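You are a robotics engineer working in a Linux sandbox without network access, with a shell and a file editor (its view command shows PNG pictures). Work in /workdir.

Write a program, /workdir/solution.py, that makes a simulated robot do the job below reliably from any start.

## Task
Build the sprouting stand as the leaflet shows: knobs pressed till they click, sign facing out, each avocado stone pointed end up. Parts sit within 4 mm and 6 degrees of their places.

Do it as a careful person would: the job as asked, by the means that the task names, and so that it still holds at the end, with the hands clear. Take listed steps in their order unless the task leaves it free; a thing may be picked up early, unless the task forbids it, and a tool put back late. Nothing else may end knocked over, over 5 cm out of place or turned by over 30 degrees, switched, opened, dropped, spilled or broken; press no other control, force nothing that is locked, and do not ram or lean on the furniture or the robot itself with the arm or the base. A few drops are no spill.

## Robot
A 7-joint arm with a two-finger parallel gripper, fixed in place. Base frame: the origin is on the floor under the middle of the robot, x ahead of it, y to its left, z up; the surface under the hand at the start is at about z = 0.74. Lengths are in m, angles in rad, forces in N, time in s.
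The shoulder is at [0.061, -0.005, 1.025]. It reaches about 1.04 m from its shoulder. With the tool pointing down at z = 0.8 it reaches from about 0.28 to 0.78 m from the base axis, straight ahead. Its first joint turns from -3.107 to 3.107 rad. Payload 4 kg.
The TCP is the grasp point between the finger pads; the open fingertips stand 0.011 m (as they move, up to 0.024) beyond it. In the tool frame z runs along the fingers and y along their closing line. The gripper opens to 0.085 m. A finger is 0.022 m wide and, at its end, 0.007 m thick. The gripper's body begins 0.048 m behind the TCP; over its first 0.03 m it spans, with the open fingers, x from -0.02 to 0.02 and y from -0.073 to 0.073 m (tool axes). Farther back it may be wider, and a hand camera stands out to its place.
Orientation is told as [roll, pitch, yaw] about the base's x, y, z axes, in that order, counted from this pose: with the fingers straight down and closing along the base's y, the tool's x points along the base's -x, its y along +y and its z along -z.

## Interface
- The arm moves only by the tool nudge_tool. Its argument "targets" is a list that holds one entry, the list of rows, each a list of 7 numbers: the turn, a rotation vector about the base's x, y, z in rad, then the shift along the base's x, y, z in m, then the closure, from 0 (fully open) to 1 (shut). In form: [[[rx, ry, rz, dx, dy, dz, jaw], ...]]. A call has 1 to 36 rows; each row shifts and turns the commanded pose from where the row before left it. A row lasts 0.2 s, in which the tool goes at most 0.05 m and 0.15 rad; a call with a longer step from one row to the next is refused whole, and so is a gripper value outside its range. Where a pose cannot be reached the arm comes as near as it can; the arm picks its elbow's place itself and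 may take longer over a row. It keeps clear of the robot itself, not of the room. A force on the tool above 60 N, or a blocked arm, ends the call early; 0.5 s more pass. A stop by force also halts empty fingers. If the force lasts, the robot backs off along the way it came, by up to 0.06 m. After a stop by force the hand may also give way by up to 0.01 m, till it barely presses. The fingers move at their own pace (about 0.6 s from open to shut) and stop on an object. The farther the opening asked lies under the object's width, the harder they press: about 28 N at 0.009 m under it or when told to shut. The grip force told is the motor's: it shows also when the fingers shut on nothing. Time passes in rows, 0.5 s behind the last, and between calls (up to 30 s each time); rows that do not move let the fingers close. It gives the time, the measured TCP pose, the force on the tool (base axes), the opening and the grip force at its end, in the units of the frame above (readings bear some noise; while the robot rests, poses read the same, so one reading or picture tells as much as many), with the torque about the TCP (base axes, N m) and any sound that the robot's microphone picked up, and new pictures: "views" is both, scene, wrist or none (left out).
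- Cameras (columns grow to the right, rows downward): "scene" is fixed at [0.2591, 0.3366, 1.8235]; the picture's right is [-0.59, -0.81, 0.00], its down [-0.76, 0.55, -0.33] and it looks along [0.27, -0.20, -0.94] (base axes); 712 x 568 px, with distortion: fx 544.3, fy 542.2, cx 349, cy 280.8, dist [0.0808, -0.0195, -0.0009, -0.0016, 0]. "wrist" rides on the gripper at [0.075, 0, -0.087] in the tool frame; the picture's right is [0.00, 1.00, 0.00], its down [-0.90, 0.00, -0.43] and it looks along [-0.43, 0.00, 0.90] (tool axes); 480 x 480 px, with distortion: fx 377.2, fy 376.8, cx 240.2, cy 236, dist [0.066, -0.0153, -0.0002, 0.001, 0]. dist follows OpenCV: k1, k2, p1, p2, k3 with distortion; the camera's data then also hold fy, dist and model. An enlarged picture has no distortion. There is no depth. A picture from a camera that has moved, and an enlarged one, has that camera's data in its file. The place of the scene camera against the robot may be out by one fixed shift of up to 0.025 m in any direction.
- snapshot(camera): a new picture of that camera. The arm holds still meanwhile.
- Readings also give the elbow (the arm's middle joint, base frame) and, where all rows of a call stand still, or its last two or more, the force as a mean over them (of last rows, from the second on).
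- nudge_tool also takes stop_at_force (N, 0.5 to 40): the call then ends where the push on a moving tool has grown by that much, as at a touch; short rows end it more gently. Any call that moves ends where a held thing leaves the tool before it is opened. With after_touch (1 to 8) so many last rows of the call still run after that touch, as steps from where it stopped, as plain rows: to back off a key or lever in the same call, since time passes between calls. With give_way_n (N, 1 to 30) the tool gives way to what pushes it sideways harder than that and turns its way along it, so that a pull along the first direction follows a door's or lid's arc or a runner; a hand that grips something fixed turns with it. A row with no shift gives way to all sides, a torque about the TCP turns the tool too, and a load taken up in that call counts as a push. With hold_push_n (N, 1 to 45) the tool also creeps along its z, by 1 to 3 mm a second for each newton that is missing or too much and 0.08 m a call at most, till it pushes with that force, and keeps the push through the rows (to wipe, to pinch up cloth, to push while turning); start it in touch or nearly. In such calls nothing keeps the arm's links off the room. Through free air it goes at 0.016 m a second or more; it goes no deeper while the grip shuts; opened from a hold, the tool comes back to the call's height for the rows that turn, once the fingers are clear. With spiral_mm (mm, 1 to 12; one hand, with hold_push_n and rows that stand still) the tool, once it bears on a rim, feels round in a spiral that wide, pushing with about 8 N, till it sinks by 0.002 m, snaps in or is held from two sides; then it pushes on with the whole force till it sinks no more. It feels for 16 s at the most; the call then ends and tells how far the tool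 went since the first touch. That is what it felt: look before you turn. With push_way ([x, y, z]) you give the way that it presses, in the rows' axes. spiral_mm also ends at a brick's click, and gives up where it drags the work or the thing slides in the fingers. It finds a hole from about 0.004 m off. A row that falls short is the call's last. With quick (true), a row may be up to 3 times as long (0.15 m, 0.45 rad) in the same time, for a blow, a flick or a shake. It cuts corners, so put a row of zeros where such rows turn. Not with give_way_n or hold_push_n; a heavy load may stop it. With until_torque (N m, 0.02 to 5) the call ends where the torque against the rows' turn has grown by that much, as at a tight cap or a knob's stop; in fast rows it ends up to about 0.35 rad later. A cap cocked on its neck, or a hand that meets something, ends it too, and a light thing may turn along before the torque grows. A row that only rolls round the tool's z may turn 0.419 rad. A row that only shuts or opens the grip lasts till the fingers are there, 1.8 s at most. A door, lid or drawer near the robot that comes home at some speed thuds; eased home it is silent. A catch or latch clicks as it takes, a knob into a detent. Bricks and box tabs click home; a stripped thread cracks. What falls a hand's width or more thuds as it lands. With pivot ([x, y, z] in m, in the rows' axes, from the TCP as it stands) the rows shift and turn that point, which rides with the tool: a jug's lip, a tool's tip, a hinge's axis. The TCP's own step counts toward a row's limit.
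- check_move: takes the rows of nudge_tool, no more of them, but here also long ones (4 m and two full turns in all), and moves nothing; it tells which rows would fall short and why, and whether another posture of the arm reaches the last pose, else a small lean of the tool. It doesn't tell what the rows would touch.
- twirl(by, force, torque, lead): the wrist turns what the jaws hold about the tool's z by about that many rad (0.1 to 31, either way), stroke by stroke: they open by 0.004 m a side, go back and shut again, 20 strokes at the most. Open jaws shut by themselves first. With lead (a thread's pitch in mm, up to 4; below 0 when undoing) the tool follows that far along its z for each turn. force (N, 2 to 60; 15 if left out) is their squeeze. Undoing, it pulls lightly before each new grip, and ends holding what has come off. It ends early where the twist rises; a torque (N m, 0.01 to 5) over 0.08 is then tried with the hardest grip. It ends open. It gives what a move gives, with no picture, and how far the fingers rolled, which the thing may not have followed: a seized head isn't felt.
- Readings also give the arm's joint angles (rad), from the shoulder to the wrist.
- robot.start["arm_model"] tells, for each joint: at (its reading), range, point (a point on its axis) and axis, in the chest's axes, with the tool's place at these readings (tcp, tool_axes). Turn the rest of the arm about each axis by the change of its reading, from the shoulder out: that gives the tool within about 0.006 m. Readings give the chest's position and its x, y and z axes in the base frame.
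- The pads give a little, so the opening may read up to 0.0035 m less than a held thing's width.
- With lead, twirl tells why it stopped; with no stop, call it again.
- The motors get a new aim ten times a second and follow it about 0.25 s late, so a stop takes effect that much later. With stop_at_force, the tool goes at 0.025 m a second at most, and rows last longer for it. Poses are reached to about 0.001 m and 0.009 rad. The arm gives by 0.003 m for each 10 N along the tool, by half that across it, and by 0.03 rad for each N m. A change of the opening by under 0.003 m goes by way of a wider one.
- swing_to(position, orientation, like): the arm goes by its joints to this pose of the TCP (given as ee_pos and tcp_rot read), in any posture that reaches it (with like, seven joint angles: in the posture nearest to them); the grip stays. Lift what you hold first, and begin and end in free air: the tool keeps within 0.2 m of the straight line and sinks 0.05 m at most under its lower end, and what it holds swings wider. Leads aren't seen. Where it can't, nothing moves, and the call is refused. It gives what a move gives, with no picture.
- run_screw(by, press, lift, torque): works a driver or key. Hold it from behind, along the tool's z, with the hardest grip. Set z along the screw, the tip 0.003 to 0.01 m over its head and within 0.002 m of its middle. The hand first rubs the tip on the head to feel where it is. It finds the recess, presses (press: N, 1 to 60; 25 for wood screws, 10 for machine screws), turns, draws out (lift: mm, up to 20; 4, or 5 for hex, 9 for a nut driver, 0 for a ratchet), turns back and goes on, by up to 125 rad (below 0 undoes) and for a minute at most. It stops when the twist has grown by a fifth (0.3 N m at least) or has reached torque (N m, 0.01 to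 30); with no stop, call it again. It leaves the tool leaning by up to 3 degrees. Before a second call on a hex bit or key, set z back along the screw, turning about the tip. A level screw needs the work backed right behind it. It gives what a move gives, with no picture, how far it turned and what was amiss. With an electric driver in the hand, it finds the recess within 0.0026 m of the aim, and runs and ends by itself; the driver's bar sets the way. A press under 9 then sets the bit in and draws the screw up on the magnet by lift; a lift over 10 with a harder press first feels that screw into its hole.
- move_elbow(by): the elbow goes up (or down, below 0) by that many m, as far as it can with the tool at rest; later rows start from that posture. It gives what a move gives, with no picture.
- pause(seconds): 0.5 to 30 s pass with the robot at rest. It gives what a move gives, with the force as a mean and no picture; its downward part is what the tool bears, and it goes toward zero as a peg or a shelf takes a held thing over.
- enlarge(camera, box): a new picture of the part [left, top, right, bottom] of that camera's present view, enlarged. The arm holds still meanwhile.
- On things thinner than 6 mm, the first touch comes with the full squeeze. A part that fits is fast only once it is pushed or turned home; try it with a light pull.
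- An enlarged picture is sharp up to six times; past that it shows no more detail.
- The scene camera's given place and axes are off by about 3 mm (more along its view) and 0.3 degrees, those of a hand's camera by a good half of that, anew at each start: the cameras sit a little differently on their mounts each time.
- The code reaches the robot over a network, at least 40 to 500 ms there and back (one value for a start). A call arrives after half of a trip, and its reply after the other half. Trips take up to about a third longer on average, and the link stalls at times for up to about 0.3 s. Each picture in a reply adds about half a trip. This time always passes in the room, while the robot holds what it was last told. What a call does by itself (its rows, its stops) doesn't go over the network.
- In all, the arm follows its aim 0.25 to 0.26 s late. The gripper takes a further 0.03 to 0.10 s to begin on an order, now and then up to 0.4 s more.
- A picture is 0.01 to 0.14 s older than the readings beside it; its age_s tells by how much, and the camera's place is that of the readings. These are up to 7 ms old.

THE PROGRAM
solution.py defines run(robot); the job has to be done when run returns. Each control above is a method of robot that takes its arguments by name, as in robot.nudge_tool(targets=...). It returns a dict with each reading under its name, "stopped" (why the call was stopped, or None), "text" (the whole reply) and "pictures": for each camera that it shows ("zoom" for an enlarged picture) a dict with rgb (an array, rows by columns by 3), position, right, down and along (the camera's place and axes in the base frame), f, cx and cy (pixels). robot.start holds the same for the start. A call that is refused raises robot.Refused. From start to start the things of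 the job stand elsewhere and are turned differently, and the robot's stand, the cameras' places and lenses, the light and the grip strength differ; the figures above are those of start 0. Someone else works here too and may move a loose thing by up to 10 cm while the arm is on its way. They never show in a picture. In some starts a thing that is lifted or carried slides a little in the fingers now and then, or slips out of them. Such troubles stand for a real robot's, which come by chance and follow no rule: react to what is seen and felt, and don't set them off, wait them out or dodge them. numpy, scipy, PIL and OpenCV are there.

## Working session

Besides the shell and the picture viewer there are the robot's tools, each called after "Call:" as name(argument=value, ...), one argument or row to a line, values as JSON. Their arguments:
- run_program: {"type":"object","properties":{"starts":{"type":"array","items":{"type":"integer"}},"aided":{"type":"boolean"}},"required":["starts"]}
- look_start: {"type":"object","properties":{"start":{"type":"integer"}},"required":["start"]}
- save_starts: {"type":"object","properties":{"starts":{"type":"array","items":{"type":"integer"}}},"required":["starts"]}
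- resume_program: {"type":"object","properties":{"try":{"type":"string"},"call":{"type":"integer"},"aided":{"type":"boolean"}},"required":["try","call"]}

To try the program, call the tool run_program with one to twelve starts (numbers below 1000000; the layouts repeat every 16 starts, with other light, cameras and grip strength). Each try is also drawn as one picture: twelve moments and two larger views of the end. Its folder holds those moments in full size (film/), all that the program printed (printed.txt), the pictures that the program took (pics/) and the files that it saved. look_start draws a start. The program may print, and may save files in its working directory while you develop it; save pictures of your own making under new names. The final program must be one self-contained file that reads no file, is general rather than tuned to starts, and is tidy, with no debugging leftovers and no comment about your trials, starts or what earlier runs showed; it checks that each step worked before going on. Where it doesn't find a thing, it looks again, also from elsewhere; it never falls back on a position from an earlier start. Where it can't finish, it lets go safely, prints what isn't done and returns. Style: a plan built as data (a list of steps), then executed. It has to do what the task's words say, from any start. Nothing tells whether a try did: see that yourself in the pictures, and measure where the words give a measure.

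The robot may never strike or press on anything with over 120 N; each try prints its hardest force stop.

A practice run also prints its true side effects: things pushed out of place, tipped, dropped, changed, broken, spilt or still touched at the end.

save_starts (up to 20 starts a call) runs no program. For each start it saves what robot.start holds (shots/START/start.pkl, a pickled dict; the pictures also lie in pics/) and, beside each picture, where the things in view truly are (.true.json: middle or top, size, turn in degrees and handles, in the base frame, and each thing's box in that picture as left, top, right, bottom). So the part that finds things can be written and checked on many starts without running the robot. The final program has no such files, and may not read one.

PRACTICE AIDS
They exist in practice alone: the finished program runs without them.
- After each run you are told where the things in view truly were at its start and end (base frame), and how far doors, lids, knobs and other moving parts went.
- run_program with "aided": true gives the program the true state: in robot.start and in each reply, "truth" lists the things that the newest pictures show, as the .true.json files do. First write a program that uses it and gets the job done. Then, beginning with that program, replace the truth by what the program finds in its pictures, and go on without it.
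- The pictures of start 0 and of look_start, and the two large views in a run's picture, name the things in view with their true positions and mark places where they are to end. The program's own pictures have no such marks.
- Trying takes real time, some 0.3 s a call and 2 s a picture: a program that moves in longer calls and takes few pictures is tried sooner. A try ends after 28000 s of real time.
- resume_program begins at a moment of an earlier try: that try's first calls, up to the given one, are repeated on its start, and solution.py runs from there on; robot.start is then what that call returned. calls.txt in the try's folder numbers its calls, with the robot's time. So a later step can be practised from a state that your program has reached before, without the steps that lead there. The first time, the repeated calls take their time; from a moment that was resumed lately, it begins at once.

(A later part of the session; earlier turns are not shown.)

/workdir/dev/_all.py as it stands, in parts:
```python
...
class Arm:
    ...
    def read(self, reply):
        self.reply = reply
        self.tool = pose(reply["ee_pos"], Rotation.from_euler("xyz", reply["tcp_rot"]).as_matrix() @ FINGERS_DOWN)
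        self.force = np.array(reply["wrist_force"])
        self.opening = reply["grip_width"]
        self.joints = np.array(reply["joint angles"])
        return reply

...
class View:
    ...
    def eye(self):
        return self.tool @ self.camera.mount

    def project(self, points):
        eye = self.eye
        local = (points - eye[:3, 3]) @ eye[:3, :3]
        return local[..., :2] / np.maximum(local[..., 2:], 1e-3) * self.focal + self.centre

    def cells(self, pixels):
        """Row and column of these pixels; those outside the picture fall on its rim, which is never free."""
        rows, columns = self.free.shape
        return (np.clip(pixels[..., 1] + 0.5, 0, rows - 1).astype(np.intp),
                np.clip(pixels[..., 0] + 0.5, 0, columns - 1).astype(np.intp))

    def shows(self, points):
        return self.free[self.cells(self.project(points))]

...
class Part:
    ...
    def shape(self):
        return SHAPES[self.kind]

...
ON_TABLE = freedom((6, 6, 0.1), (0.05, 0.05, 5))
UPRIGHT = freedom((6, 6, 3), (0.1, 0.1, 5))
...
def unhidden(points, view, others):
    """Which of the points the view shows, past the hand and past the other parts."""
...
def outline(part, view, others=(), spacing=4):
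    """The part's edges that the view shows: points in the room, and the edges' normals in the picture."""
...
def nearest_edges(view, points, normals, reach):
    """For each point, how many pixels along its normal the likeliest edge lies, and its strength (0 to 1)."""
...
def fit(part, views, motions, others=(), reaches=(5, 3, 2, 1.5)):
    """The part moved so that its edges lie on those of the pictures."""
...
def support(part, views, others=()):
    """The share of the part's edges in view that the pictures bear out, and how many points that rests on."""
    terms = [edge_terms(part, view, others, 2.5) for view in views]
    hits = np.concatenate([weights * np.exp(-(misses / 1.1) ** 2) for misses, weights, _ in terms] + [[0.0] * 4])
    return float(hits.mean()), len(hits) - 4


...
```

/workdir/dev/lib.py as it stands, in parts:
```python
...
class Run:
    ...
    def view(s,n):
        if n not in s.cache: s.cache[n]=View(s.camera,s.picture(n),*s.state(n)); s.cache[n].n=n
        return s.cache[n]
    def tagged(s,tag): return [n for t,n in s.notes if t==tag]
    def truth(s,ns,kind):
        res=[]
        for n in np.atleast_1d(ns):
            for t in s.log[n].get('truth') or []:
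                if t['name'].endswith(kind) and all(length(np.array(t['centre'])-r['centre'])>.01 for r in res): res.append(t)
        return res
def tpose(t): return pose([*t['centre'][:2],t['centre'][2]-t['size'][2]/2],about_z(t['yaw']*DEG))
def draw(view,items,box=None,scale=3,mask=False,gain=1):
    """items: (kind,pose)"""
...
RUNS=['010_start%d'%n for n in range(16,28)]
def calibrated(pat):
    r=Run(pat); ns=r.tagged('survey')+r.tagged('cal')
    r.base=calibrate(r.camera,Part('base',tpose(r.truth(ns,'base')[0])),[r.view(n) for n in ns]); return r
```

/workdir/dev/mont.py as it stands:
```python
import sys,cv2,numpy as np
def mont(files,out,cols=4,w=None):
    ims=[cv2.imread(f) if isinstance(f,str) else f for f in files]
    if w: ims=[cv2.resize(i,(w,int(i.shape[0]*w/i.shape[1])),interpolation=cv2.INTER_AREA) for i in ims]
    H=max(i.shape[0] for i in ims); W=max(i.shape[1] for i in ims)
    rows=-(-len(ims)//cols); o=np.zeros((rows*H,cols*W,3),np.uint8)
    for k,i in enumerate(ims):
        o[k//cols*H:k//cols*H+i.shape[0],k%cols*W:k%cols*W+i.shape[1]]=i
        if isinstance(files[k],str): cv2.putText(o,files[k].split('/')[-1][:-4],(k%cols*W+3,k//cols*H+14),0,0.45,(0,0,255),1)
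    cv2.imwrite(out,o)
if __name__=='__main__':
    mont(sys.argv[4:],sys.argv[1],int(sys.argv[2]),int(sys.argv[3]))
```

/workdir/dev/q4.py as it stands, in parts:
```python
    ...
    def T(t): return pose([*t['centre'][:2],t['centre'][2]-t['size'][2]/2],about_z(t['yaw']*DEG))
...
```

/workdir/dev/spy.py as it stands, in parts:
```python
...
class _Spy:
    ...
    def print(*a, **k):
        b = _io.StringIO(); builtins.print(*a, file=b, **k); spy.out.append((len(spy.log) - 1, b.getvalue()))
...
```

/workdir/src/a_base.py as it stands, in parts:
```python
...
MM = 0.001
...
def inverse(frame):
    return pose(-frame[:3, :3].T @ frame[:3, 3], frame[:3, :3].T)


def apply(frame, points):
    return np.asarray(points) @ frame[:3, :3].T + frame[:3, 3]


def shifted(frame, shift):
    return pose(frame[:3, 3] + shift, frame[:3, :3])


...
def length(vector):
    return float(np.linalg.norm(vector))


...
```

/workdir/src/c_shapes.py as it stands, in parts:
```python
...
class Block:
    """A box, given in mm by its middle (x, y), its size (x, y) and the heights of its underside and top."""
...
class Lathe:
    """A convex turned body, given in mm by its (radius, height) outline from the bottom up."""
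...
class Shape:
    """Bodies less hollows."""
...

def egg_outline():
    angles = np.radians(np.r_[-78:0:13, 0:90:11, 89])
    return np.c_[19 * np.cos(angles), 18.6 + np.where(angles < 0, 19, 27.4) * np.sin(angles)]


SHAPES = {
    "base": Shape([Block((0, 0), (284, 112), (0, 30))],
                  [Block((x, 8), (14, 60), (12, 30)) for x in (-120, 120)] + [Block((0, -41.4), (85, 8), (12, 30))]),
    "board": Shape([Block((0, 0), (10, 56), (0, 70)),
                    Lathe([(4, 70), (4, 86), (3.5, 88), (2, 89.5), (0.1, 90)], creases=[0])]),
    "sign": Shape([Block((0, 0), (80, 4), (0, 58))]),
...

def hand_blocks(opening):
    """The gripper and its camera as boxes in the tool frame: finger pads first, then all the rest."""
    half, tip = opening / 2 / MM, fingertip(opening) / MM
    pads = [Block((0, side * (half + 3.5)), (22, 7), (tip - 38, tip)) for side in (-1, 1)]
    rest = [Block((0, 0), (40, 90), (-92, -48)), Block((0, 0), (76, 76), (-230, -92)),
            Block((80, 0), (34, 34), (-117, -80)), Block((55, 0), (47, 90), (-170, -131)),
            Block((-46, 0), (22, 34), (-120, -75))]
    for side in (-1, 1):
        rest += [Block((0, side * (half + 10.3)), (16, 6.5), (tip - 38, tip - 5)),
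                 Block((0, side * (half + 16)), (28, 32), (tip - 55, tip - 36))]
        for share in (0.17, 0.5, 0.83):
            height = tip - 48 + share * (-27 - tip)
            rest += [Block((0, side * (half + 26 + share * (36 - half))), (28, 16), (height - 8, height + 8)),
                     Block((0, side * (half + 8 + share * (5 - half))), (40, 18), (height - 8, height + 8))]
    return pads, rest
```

Call:
run_program(
  starts=[19],
  aided=true,
)

```text
start 19: the program ran to its end; ended at 152 s after 61 calls; force stops 0; side effects: none; picture: runs/011_start19/film.png
truly, at the start (base frame, m): slotted oak base middle [0.49, 0.185, 0.755], turned -135.0 degrees; end board middle [0.561, 0.52, 0.79], turned 1.0 degrees; end board middle [0.611, 0.521, 0.79], turned 1.0 degrees; chalk sign middle [0.509, 0.518, 0.774], turned -89.0 degrees; holed deck middle [0.701, 0.108, 0.758], turned -96.0 degrees; clear beaker middle [0.62, -0.098, 0.786], turned 153.0 degrees; sprouting collar middle [0.539, -0.065, 0.75], turned 157.0 degrees; avocado stone middle [0.331, 0.368, 0.763], turned 8.0 degrees; clear beaker middle [0.808, -0.187, 0.786], turned -37.0 degrees; sprouting collar middle [0.337, -0.023, 0.75], turned -2.0 degrees; avocado stone middle [0.639, 0.402, 0.767], turned -77.0 degrees; clear beaker middle [0.768, -0.069, 0.786], turned 87.0 degrees; sprouting collar middle [0.685, -0.172, 0.75], turned -88.0 degrees; avocado stone middle [0.694, 0.542, 0.763], turned -44.0 degrees; wooden knob middle [0.3, 0.095, 0.75], turned 98.0 degrees; wooden knob middle [0.431, -0.003, 0.75], turned 55.0 degrees
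truly, at the end (base frame, m): slotted oak base middle [0.49, 0.185, 0.755], turned -135.0 degrees; end board middle [0.561, 0.52, 0.79], turned 1.0 degrees; end board middle [0.611, 0.521, 0.79], turned 1.0 degrees; chalk sign middle [0.509, 0.518, 0.774], turned -89.0 degrees; holed deck middle [0.701, 0.108, 0.758], turned -96.0 degrees; clear beaker middle [0.62, -0.098, 0.786], turned 153.0 degrees; sprouting collar middle [0.539, -0.065, 0.75], turned 157.0 degrees; avocado stone middle [0.331, 0.368, 0.763], turned 8.0 degrees; clear beaker middle [0.808, -0.187, 0.786], turned -37.0 degrees; sprouting collar middle [0.337, -0.023, 0.75], turned -2.0 degrees; avocado stone middle [0.639, 0.402, 0.767], turned -77.0 degrees; clear beaker middle [0.768, -0.069, 0.786], turned 87.0 degrees; sprouting collar middle [0.685, -0.172, 0.75], turned -88.0 degrees; avocado stone middle [0.694, 0.542, 0.763], turned -44.0 degrees; wooden knob middle [0.3, 0.095, 0.75], turned 98.0 degrees; wooden knob middle [0.431, -0.003, 0.75], turned 55.0 degrees
none board
```

```bash
cd /workdir/dev && cat ../runs/011*/out.txt | tail -5; cat > t3.py <<'EOF'
from lib import *
r=calibrated('011_*'); ims=[]
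for tag,n in r.notes:
    if tag in('survey','cal'): continue
    v=r.view(n); t=min(r.truth(n,tag),key=lambda t:length(v.project(np.array(t['centre']))-240))
    P=Part(tag,tpose(t)); P=fit(P,[r.view(m) for m in r.tagged('survey')],ON_TABLE)
    ims.append(draw(v,[(tag,P.place)],box=(0,0,480,480),scale=1,gain=1.2))
mont(ims,'/workdir/pics/m1.png',4)
EOF
python3 t3.py
```

```text
[27] 0 40 inf [0.4 0.1 0.9]
[27] 50 15 0.0 [0.5 0.2 1. ]
[29] 100 35 0.10792791904320635 [0.5 0.1 1. ]
[43] none stone
[55] none board
```

View /workdir/pics/m1.png

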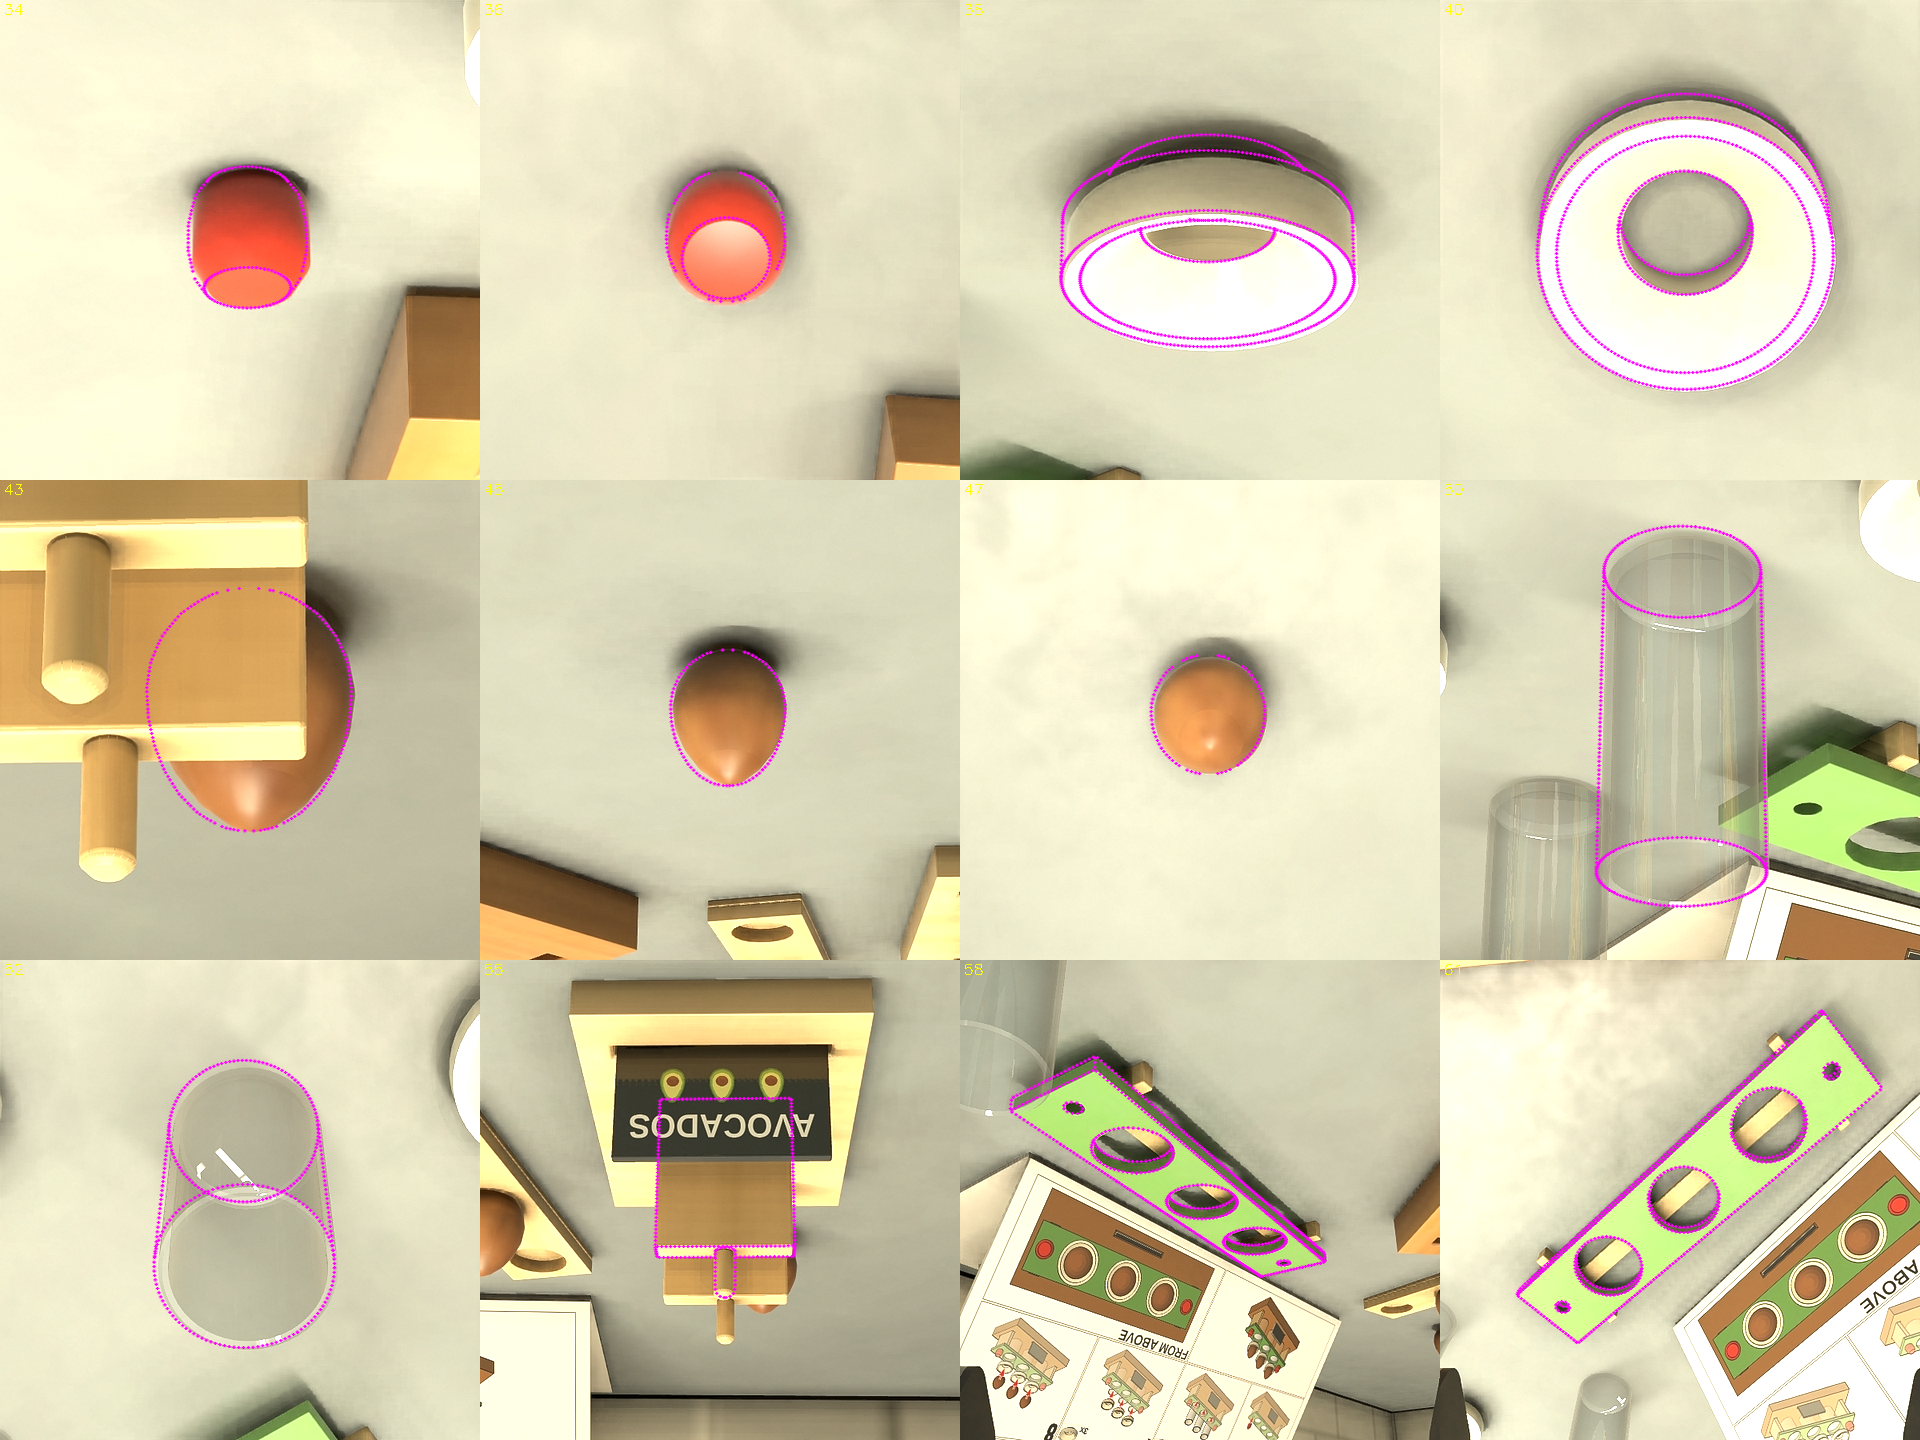

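```bash
cd /workdir/dev && cat > t4.py <<'EOF'
from lib import *
from scipy.spatial import cKDTree
from scipy.optimize import least_squares
r=calibrated('011_*')
def egg(p):
    zs=np.array([0,1.2,4,8,13,18,23,28,33,38,42,44.8,46]); return np.c_[p,zs]
M=dict(
 knob=([9,11,15,8,10.3],lambda p:Shape([Lathe([(p[0],0),(p[4],7),(p[1],p[2]),(p[3],21)],creases=[0,3])])),
 collar=([19,25.5,27,23.5,12.5,9,8,12.5],lambda p:Shape([Lathe([(p[0],0),(p[0],p[6])]),Lathe([(p[1],p[6]),(p[2],20)])],[Lathe([(p[7],0),(p[4],p[5])],creases=[0]),Lathe([(p[4],p[5]),(p[3],20)])])),
 beaker=([20,22,4,22],lambda p:Shape([Lathe([(p[0],0),(p[1],p[2]),(p[3],92)],creases=[0,2])],clear=True)),
 stone=([4,7.5,11.8,15.5,18,19,18.4,16.7,14,10.3,6.5,3,.5],lambda p:Shape([Lathe(egg(p),creases=[])])),
 deck=([4.8,23.2,120,72],lambda p:Shape([Block((0,0),(272,58),(0,8))],[Lathe([(r,0),(r,8)],(x,0)) for r,x in((p[0],-p[2]),(p[1],-p[3]),(p[1],0),(p[1],p[3]),(p[0],p[2]))])))
ims=[]
for k,(p0,make) in M.items():
    ns=[n for n in r.tagged(k) if n!=43]; V=[r.view(n) for n in ns]
    t=min(r.truth(ns[0],k),key=lambda t:length(V[0].project(np.array(t['centre']))-240)); T=tpose(t); p=np.r_[p0,np.zeros(2*len(V))]
    def place(p,i): return shifted(T,V[i].eye[:3,:2]@p[len(p0)+2*i:][:2]*MM)
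    SHAPES[k]=make(p); T=fit(Part(k,T),V,ON_TABLE,reaches=(8,6,4)).place
    for reach in (7,5,4,3,3):
        SHAPES[k]=make(p); tg=[]
        for i,v in enumerate(V):
            P,N=outline(Part(k,place(p,i)),v,spacing=3); m,w=nearest_edges(v,P,N,reach); tg.append(((v.project(P)+m[:,None]*N)[w>.15]))
        def res(p):
            SHAPES[k]=make(p); o=[]
            for i,v in enumerate(V):
                P,N=outline(Part(k,place(p,i)),v,spacing=1); U=v.project(P); j=cKDTree(U).query(tg[i])[1]; o.append(((tg[i]-U[j])*N[j]).sum(1))
            return np.concatenate(o+[(p[:len(p0)]-p0)*.5,p[len(p0):]*3])
        for it in range(2):
            r0=res(p); J=np.array([(res(p+e*.1)-res(p-e*.1))/.2 for e in np.eye(len(p))]).T; w=1/(1+(r0/1.5)**2); w[-len(p):]=1
            p=p-np.linalg.solve((J.T*w)@J,(J.T*w)@r0)
    print(k,p); SHAPES[k]=make(p)
    if k!='deck': ims+=[draw(v,[(k,place(p,i))],scale=2.8) for i,v in enumerate(V)]
mont(ims,'/workdir/pics/m1.png',4)
EOF
python3 t4.py
```

```text
knob [ 9.26 11.13 15.13  7.98 10.67  0.29 -0.01 -0.21  0.11]
collar [18.76 26.4  26.98 23.39 12.43  8.02  8.29 12.49  0.22  0.09 -0.08  0.  ]
beaker [20.11 22.33  4.48 21.86 -0.02  0.01  0.04  0.06]Traceback (most recent call last):
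  File "/workdir/dev/t4.py", line 18, in <module>
    SHAPES[k]=make(p); T=fit(Part(k,T),V,ON_TABLE,reaches=(8,6,4)).place
              ~~~~^^^
  File "/workdir/dev/t4.py", line 11, in <lambda>
    stone=([4,7.5,11.8,15.5,18,19,18.4,16.7,14,10.3,6.5,3,.5],lambda p:Shape([Lathe(egg(p),creases=[])])),
                                                                                    ~~~^^^
  File "/workdir/dev/t4.py", line 6, in egg
    zs=np.array([0,1.2,4,8,13,18,23,28,33,38,42,44.8,46]); return np.c_[p,zs]
                                                                  ~~~~~^^^^^^
    res = self.concatenate(tuple(objs), axis=axis)
ValueError: all the input array dimensions except for the concatenation axis must match exactly, but along dimension 0, the array at index 0 has size 17 and the array at index 1 has size 13
```

View /workdir/pics/m1.png

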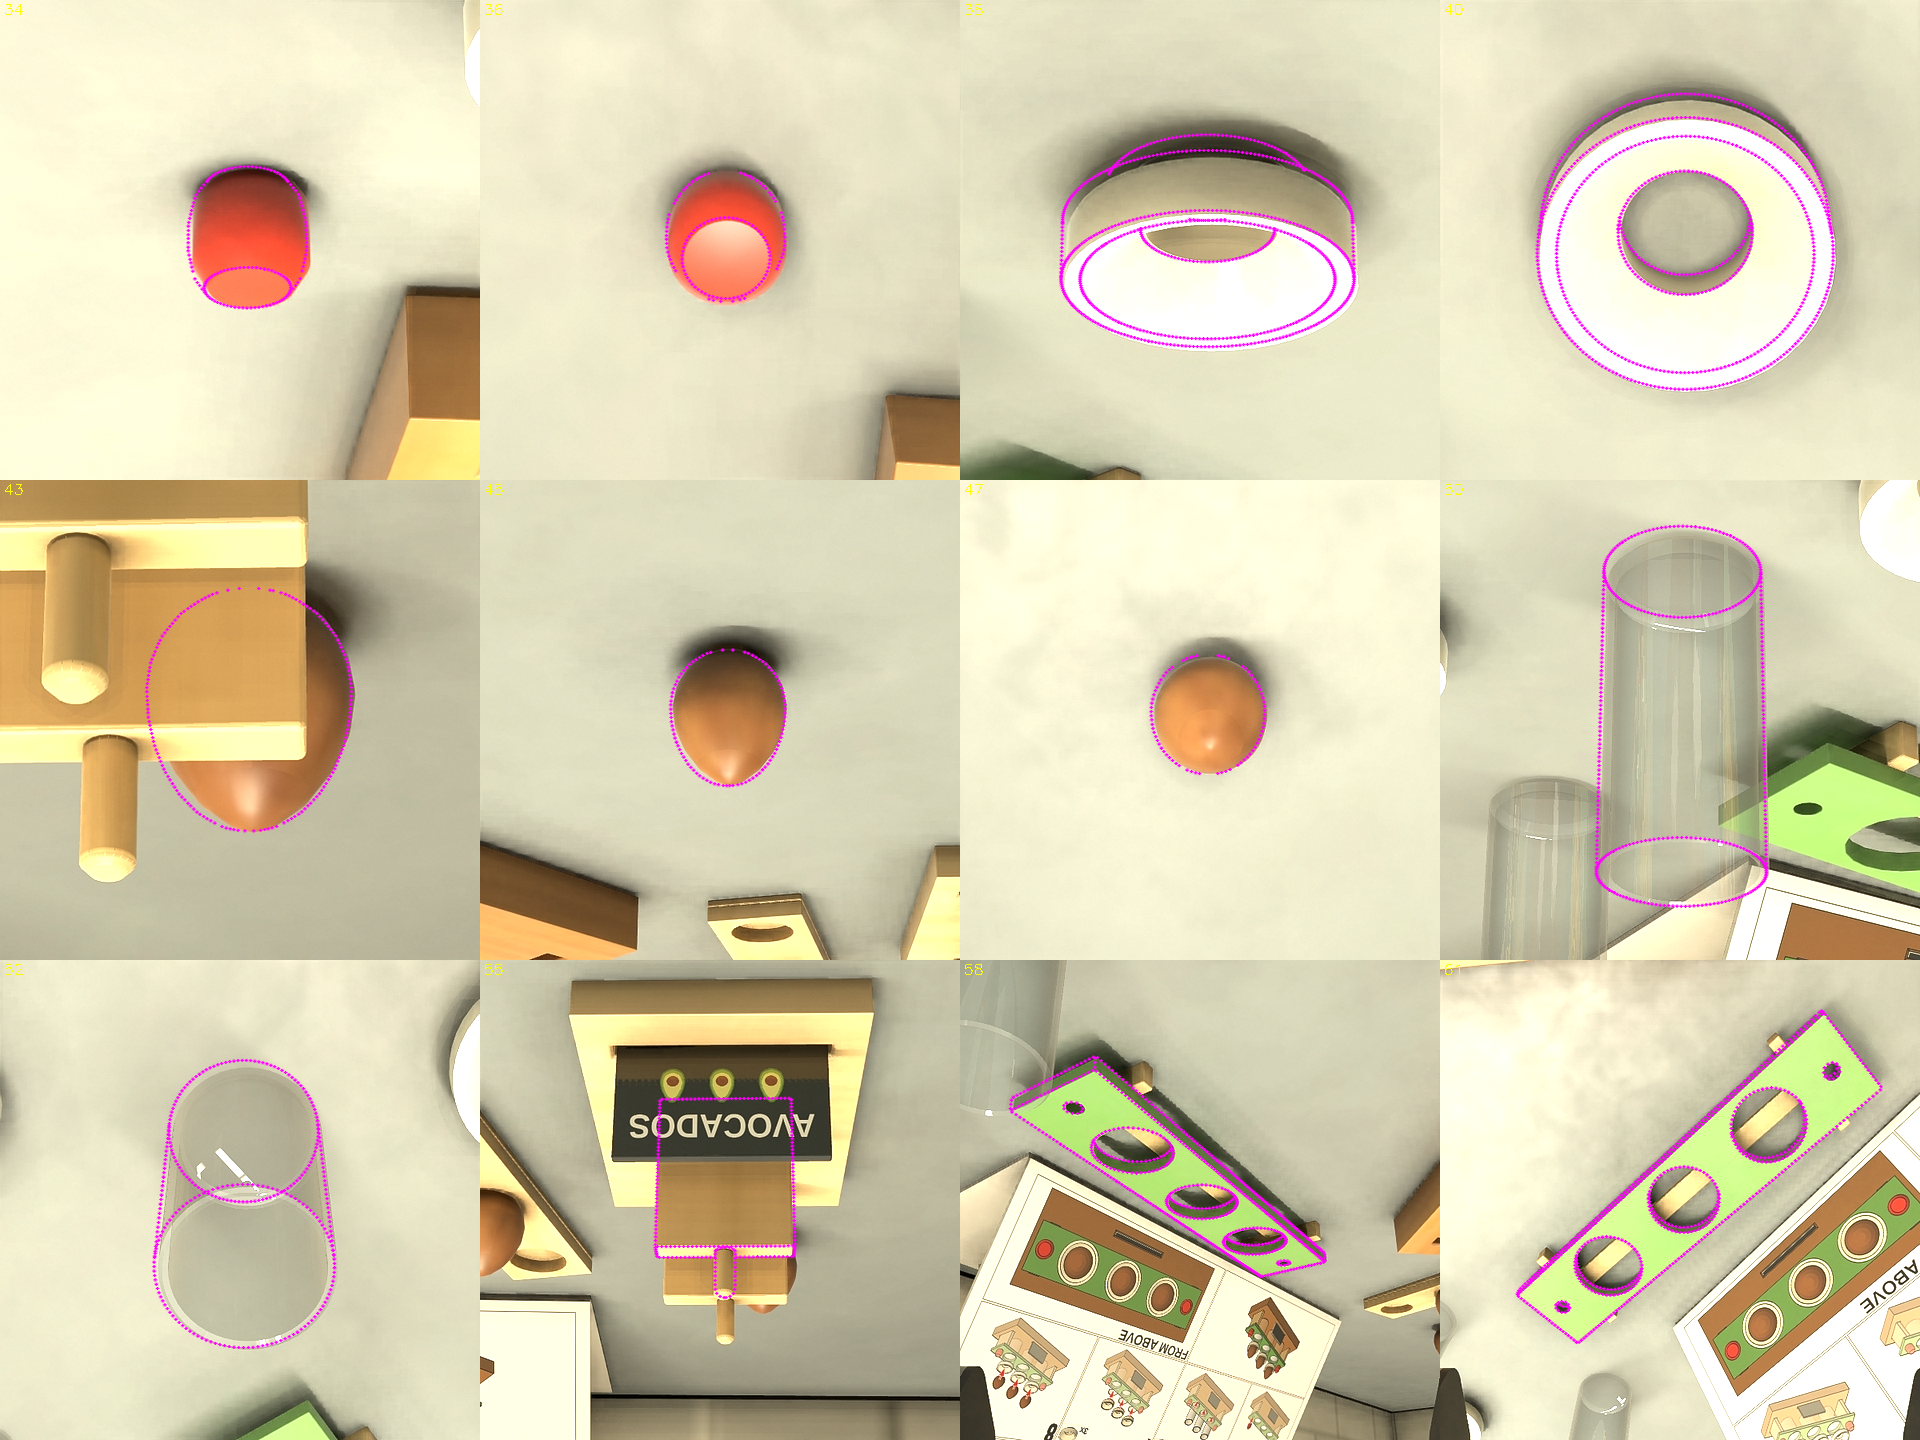

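```bash
cd /workdir/dev && rm -f ../pics/m1.png && python3 - <<'EOF'
s=open('t4.py').read()
s=s.replace("np.c_[p,zs]","np.c_[p[:13],zs]")
s=s.replace(" deck=("," board=([4,86,2.3,56,10,70],lambda p:Shape([Block((0,0),(p[4],p[3]),(0,p[5])),Lathe([(p[0],p[5]),(p[0],p[1]),(p[2],90)],creases=[0,2])])),\n deck=(")
s=s.replace("ns=[n for n in r.tagged(k) if n!=43]","ns=[n for n in r.tagged(k) if n!=43] if k!='board' else [43,55]")
s=s.replace("t=min(r.truth(ns[0],k),key=lambda t:length(V[0].project(np.array(t['centre']))-240))","t=min(r.truth(ns,k),key=lambda t:length(V[0].project(np.array(t['centre']))-240) if k!='board' else t['centre'][0])")
s=s.replace("    if k!='deck'","    if k in('stone','board')")
s=s.replace("for k,(p0,make) in M.items():","for k,(p0,make) in list(M.items())[3:]:")
open('t4.py','w').write(s)
EOF
python3 t4.py
cat > t5.py <<'EOF'
from lib import *
from scipy.optimize import minimize
r=calibrated('010_start19'); V=[r.view(n) for n in r.tagged('survey')+r.tagged('pre_board')+r.tagged('pre_sign')]
b=sorted(r.truth(r.tagged('survey'),'board'),key=lambda t:t['centre'][0])[0]; T=tpose(b); T[2,3]=r.base.place[2,3]
def f(p):
    SHAPES['rack']=Shape([Block((0,0),p[:2],(0,p[2]))]); P=fit(Part('rack',T),V,ON_TABLE); f.P=P; return -support(P,V)[0]
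res=min((f([a,b,c]),a,b,c) for a in(130,135,140,145) for b in(96,100,104,108) for c in(15,19,23)); print(res)
o=minimize(f,res[1:],method='Nelder-Mead',options=dict(maxfev=50,initial_simplex=res[1:]+np.r_[np.zeros((1,3)),np.eye(3)*2])); print(o.x,f(o.x),apply(inverse(T),f.P.place[:3,3])*1e3)
for t in r.truth(r.tagged('survey'),'board')+r.truth(r.tagged('survey'),'sign'):
    k=t['name'].split()[-1]; P=fit(Part(k,tpose(t)),V[:10],UPRIGHT,[f.P]); print(k,apply(inverse(f.P.place),P.place[:3,3])*1e3)
EOF
python3 t5.py
```

```text
stone [ 3.79  7.51 13.49 16.25 18.29 18.93 18.45 16.87 14.51 11.08  7.02  3.29  0.85 -0.2   0.07  0.12 -0.1 ]
board [ 3.89 87.32  2.72 55.64  9.68 69.93  0.1   0.01 -0.08 -0.25]
deck [  4.83  23.1  120.03  72.04   0.65   0.07   0.02   0.67]
(-0.6458850107504506, 145, 108, 19)
[143.03 109.76  17.12] -0.8225309559257303 [-2.03 -0.48 -0.03]
board [1.79 0.36 6.4 ]
board [51.71  0.48  5.67]
sign [-50.13   0.33   5.52]
```

```bash
cd /workdir && python3 - <<'EOF'
s=open('src/c_shapes.py').read()
a=s.index("def egg_outline"); b=s.index("def hand_blocks")
s=s[:a]+'''RACK_SLOTS = {"sign": [-50.1], "board": [1.7, 51.7]}
SHAPES = {
    "base": Shape([Block((0, 0), (284, 112), (0, 30))],
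                  [Block((x, 8), (14, 60), (12, 30)) for x in (-120, 120)] + [Block((0, -41.4), (85, 8), (12, 30))]),
    "board": Shape([Block((0, 0), (9.8, 55.8), (0, 70)), Lathe([(3.9, 70), (3.9, 87.3), (2.6, 90)], creases=[0, 2])]),
    "sign": Shape([Block((0, 0), (80, 4), (0, 58))]),
    "deck": Shape([Block((0, 0), (272, 58), (0, 8))],
                  [Lathe([(4.8, 0), (4.8, 8)], (x, 0)) for x in (-120, 120)]
                  + [Lathe([(23.1, 0), (23.1, 8)], (x, 0)) for x in (-72, 0, 72)]),
    "knob": Shape([Lathe([(9.2, 0), (10.6, 7), (11, 15), (8, 21)], creases=[0, 3])]),
    "beaker": Shape([Lathe([(20, 0), (22, 4.4), (22, 92)], creases=[0, 2])], clear=True),
    "collar": Shape([Lathe([(18.8, 0), (18.8, 8.2)]), Lathe([(26.4, 8.2), (27, 20)])],
                    [Lathe([(12.45, 0), (12.45, 8)], creases=[0]), Lathe([(12.45, 8), (23.4, 20)])]),
    "stone": Shape([Lathe([(5, 0), (8.6, 1.2), (12.9, 4), (16.2, 8), (18.3, 13), (19, 18), (18.5, 23), (16.9, 28),
                           (14.5, 33), (11.1, 38), (7, 42), (3.3, 44.8), (0.8, 46)], creases=[])]),
    "rack": Shape([Block((0, 0), (143, 110), (0, 17))]),
}


'''+s[b:]
open('src/c_shapes.py','w').write(s)
EOF
cd dev; cat > t6.py <<'EOF'
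from lib import *
C={}
def chroma(rgb):
    l=np.log(rgb.clip(0)+6); return np.stack([l[...,0]-l[...,1],l[...,1]-l[...,2],l[...,1]],-1)
for p in RUNS:
    r=calibrated(p); ns=r.tagged('survey'); V=[r.view(n) for n in ns]
    parts=[Part(k,tpose(t)) for k in SHAPES for t in r.truth(ns,k)]
    g=np.mgrid[.28:.72:.01,-.1:.6:.01,.74:.745].reshape(3,-1).T
    F=[chroma(cv2.GaussianBlur(v.rgb,(0,0),1)) for v in V]
    S=[f[v.cells(v.project(g))][v.shows(g)] for v,f in zip(V,F)]
    grey=np.median(np.vstack(S),axis=0); lv=[]
    for v,f,s in zip(V,F,S):
        s=f[v.free]; s=s[np.abs(s[:,:2]-grey[:2]).max(1)<.05]; ref=np.r_[grey[:2],np.median(s[:,2])]; lv.append(np.exp(ref[2]))
        m=unhidden(g,v,parts); C.setdefault('table',[]).append(f[v.cells(v.project(g[m]))]-ref)
        for P in parts:
            q=apply(P.place,P.shape.inside); m=unhidden(q,v,[o for o in parts if o is not P])
            C.setdefault(P.kind,[]).append(f[v.cells(v.project(q[m]))]-ref)
    print(p,grey,np.round(lv).astype(int))
im=np.full((900,1500,3),255,np.uint8)
for i,(k,c) in enumerate(C.items()):
    c=np.vstack(c); print(k,*[np.percentile(c[:,j],[3,15,50,85,97]) for j in range(3)])
    col=[(128,128,128),(0,128,255),(0,200,200),(0,0,0),(0,200,0),(0,0,255),(255,200,0),(255,0,255),(20,60,120)][i]
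    for a,b,l in c[np.random.permutation(len(c))[:1200]]:
        cv2.circle(im,(int(200+a*400),int(350-b*400)),1,col,-1); cv2.circle(im,(int(200+(a+b)*400),int(560-l*130)),1,col,-1)
cv2.imwrite('../pics/m1.png',im[:,:1000])
EOF
python3 t6.py
```

```text
010_start16 [-0.07  0.02  5.18] [183 178 187 170 185 152 153 170 167 170]
010_start17 [0.   0.06 5.07] [160 162 174 162 155 139 135 141 165 160]
010_start18 [-0.03  0.05  4.87] [140 131 132 143 145 118 109 108 113 121]
010_start19 [0.02 0.14 5.26] [204 196 186 198 207 166 164 194 184 181]
010_start20 [0.03 0.1  5.08] [169 167 166 171 169 146 139 139 145 161]
010_start21 [-0.01  0.07  5.08] [172 156 175 163 167 144 151 144 146 146]
010_start22 [-0.03  0.01  5.01] [155 154 153 144 148 127 130 142 145 140]
010_start23 [-0.06  0.05  5.18] [166 178 179 194 178 162 156 175 187 172]
010_start24 [-0.01  0.04  5.03] [159 155 151 157 166 137 126 137 151 160]
010_start25 [0.05 0.07 5.  ] [145 161 143 153 143 133 123 148 155 150]
010_start26 [-0.04  0.03  5.1 ] [163 161 170 171 173 145 144 145 154 168]
010_start27 [0.02 0.07 4.96] [132 140 147 154 146 128 127 139 140 158]
table [-0.01 -0.01 -0.    0.01  0.15] [-0.01 -0.01 -0.    0.01  0.21] [-0.29 -0.08  0.03  0.11  0.22]
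base [0.21 0.23 0.26 0.29 0.33] [0.19 0.21 0.27 0.35 0.41] [-0.81 -0.11  0.01  0.11  0.15]
board [0.14 0.15 0.2  0.24 0.26] [0.2  0.23 0.34 0.4  0.45] [-0.6  -0.34 -0.07  0.27  0.34]
sign [0.05 0.07 0.13 0.17 0.21] [0.07 0.11 0.22 0.31 0.4 ] [-1.68 -1.5  -1.19 -0.4  -0.08]
deck [-0.26 -0.24 -0.2  -0.17 -0.16] [0.28 0.32 0.37 0.45 0.51] [-0.    0.06  0.14  0.24  0.3 ]
knob [0.43 0.55 0.73 0.94 1.03] [0.03 0.05 0.09 0.16 0.2 ] [-1.21 -1.   -0.38 -0.14 -0.01]
beaker [-0.02 -0.01  0.    0.01  0.03] [-0.02 -0.01  0.01  0.02  0.03] [-0.33 -0.26 -0.17 -0.04  0.08]
collar [-0.02  0.03  0.05  0.06  0.06] [-0.02  0.03  0.08  0.1   0.1 ] [0.02 0.17 0.29 0.39 0.47]
stone [0.33 0.37 0.4  0.42 0.43] [0.29 0.37 0.41 0.43 0.45] [-0.8  -0.65 -0.49 -0.36 -0.26]
rack [-0.    0.    0.01  0.1   0.15] [-0.   -0.    0.01  0.22  0.25] [-0.29 -0.11  0.01  0.23  0.36]Traceback (most recent call last):
  File "/workdir/dev/t6.py", line 22, in <module>
    col=[(128,128,128),(0,128,255),(0,200,200),(0,0,0),(0,200,0),(0,0,255),(255,200,0),(255,0,255),(20,60,120)][i]
        ~~~~~~~~~~~~~~~~~~~~~~~~~~~~~~~~~~~~~~~~~~~~~~~~~~~~~~~~~~~~~~~~~~~~~~~~~~~~~~~~~~~~~~~~~~~~~~~~~~~~~~~^^^
IndexError: list index out of range
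```

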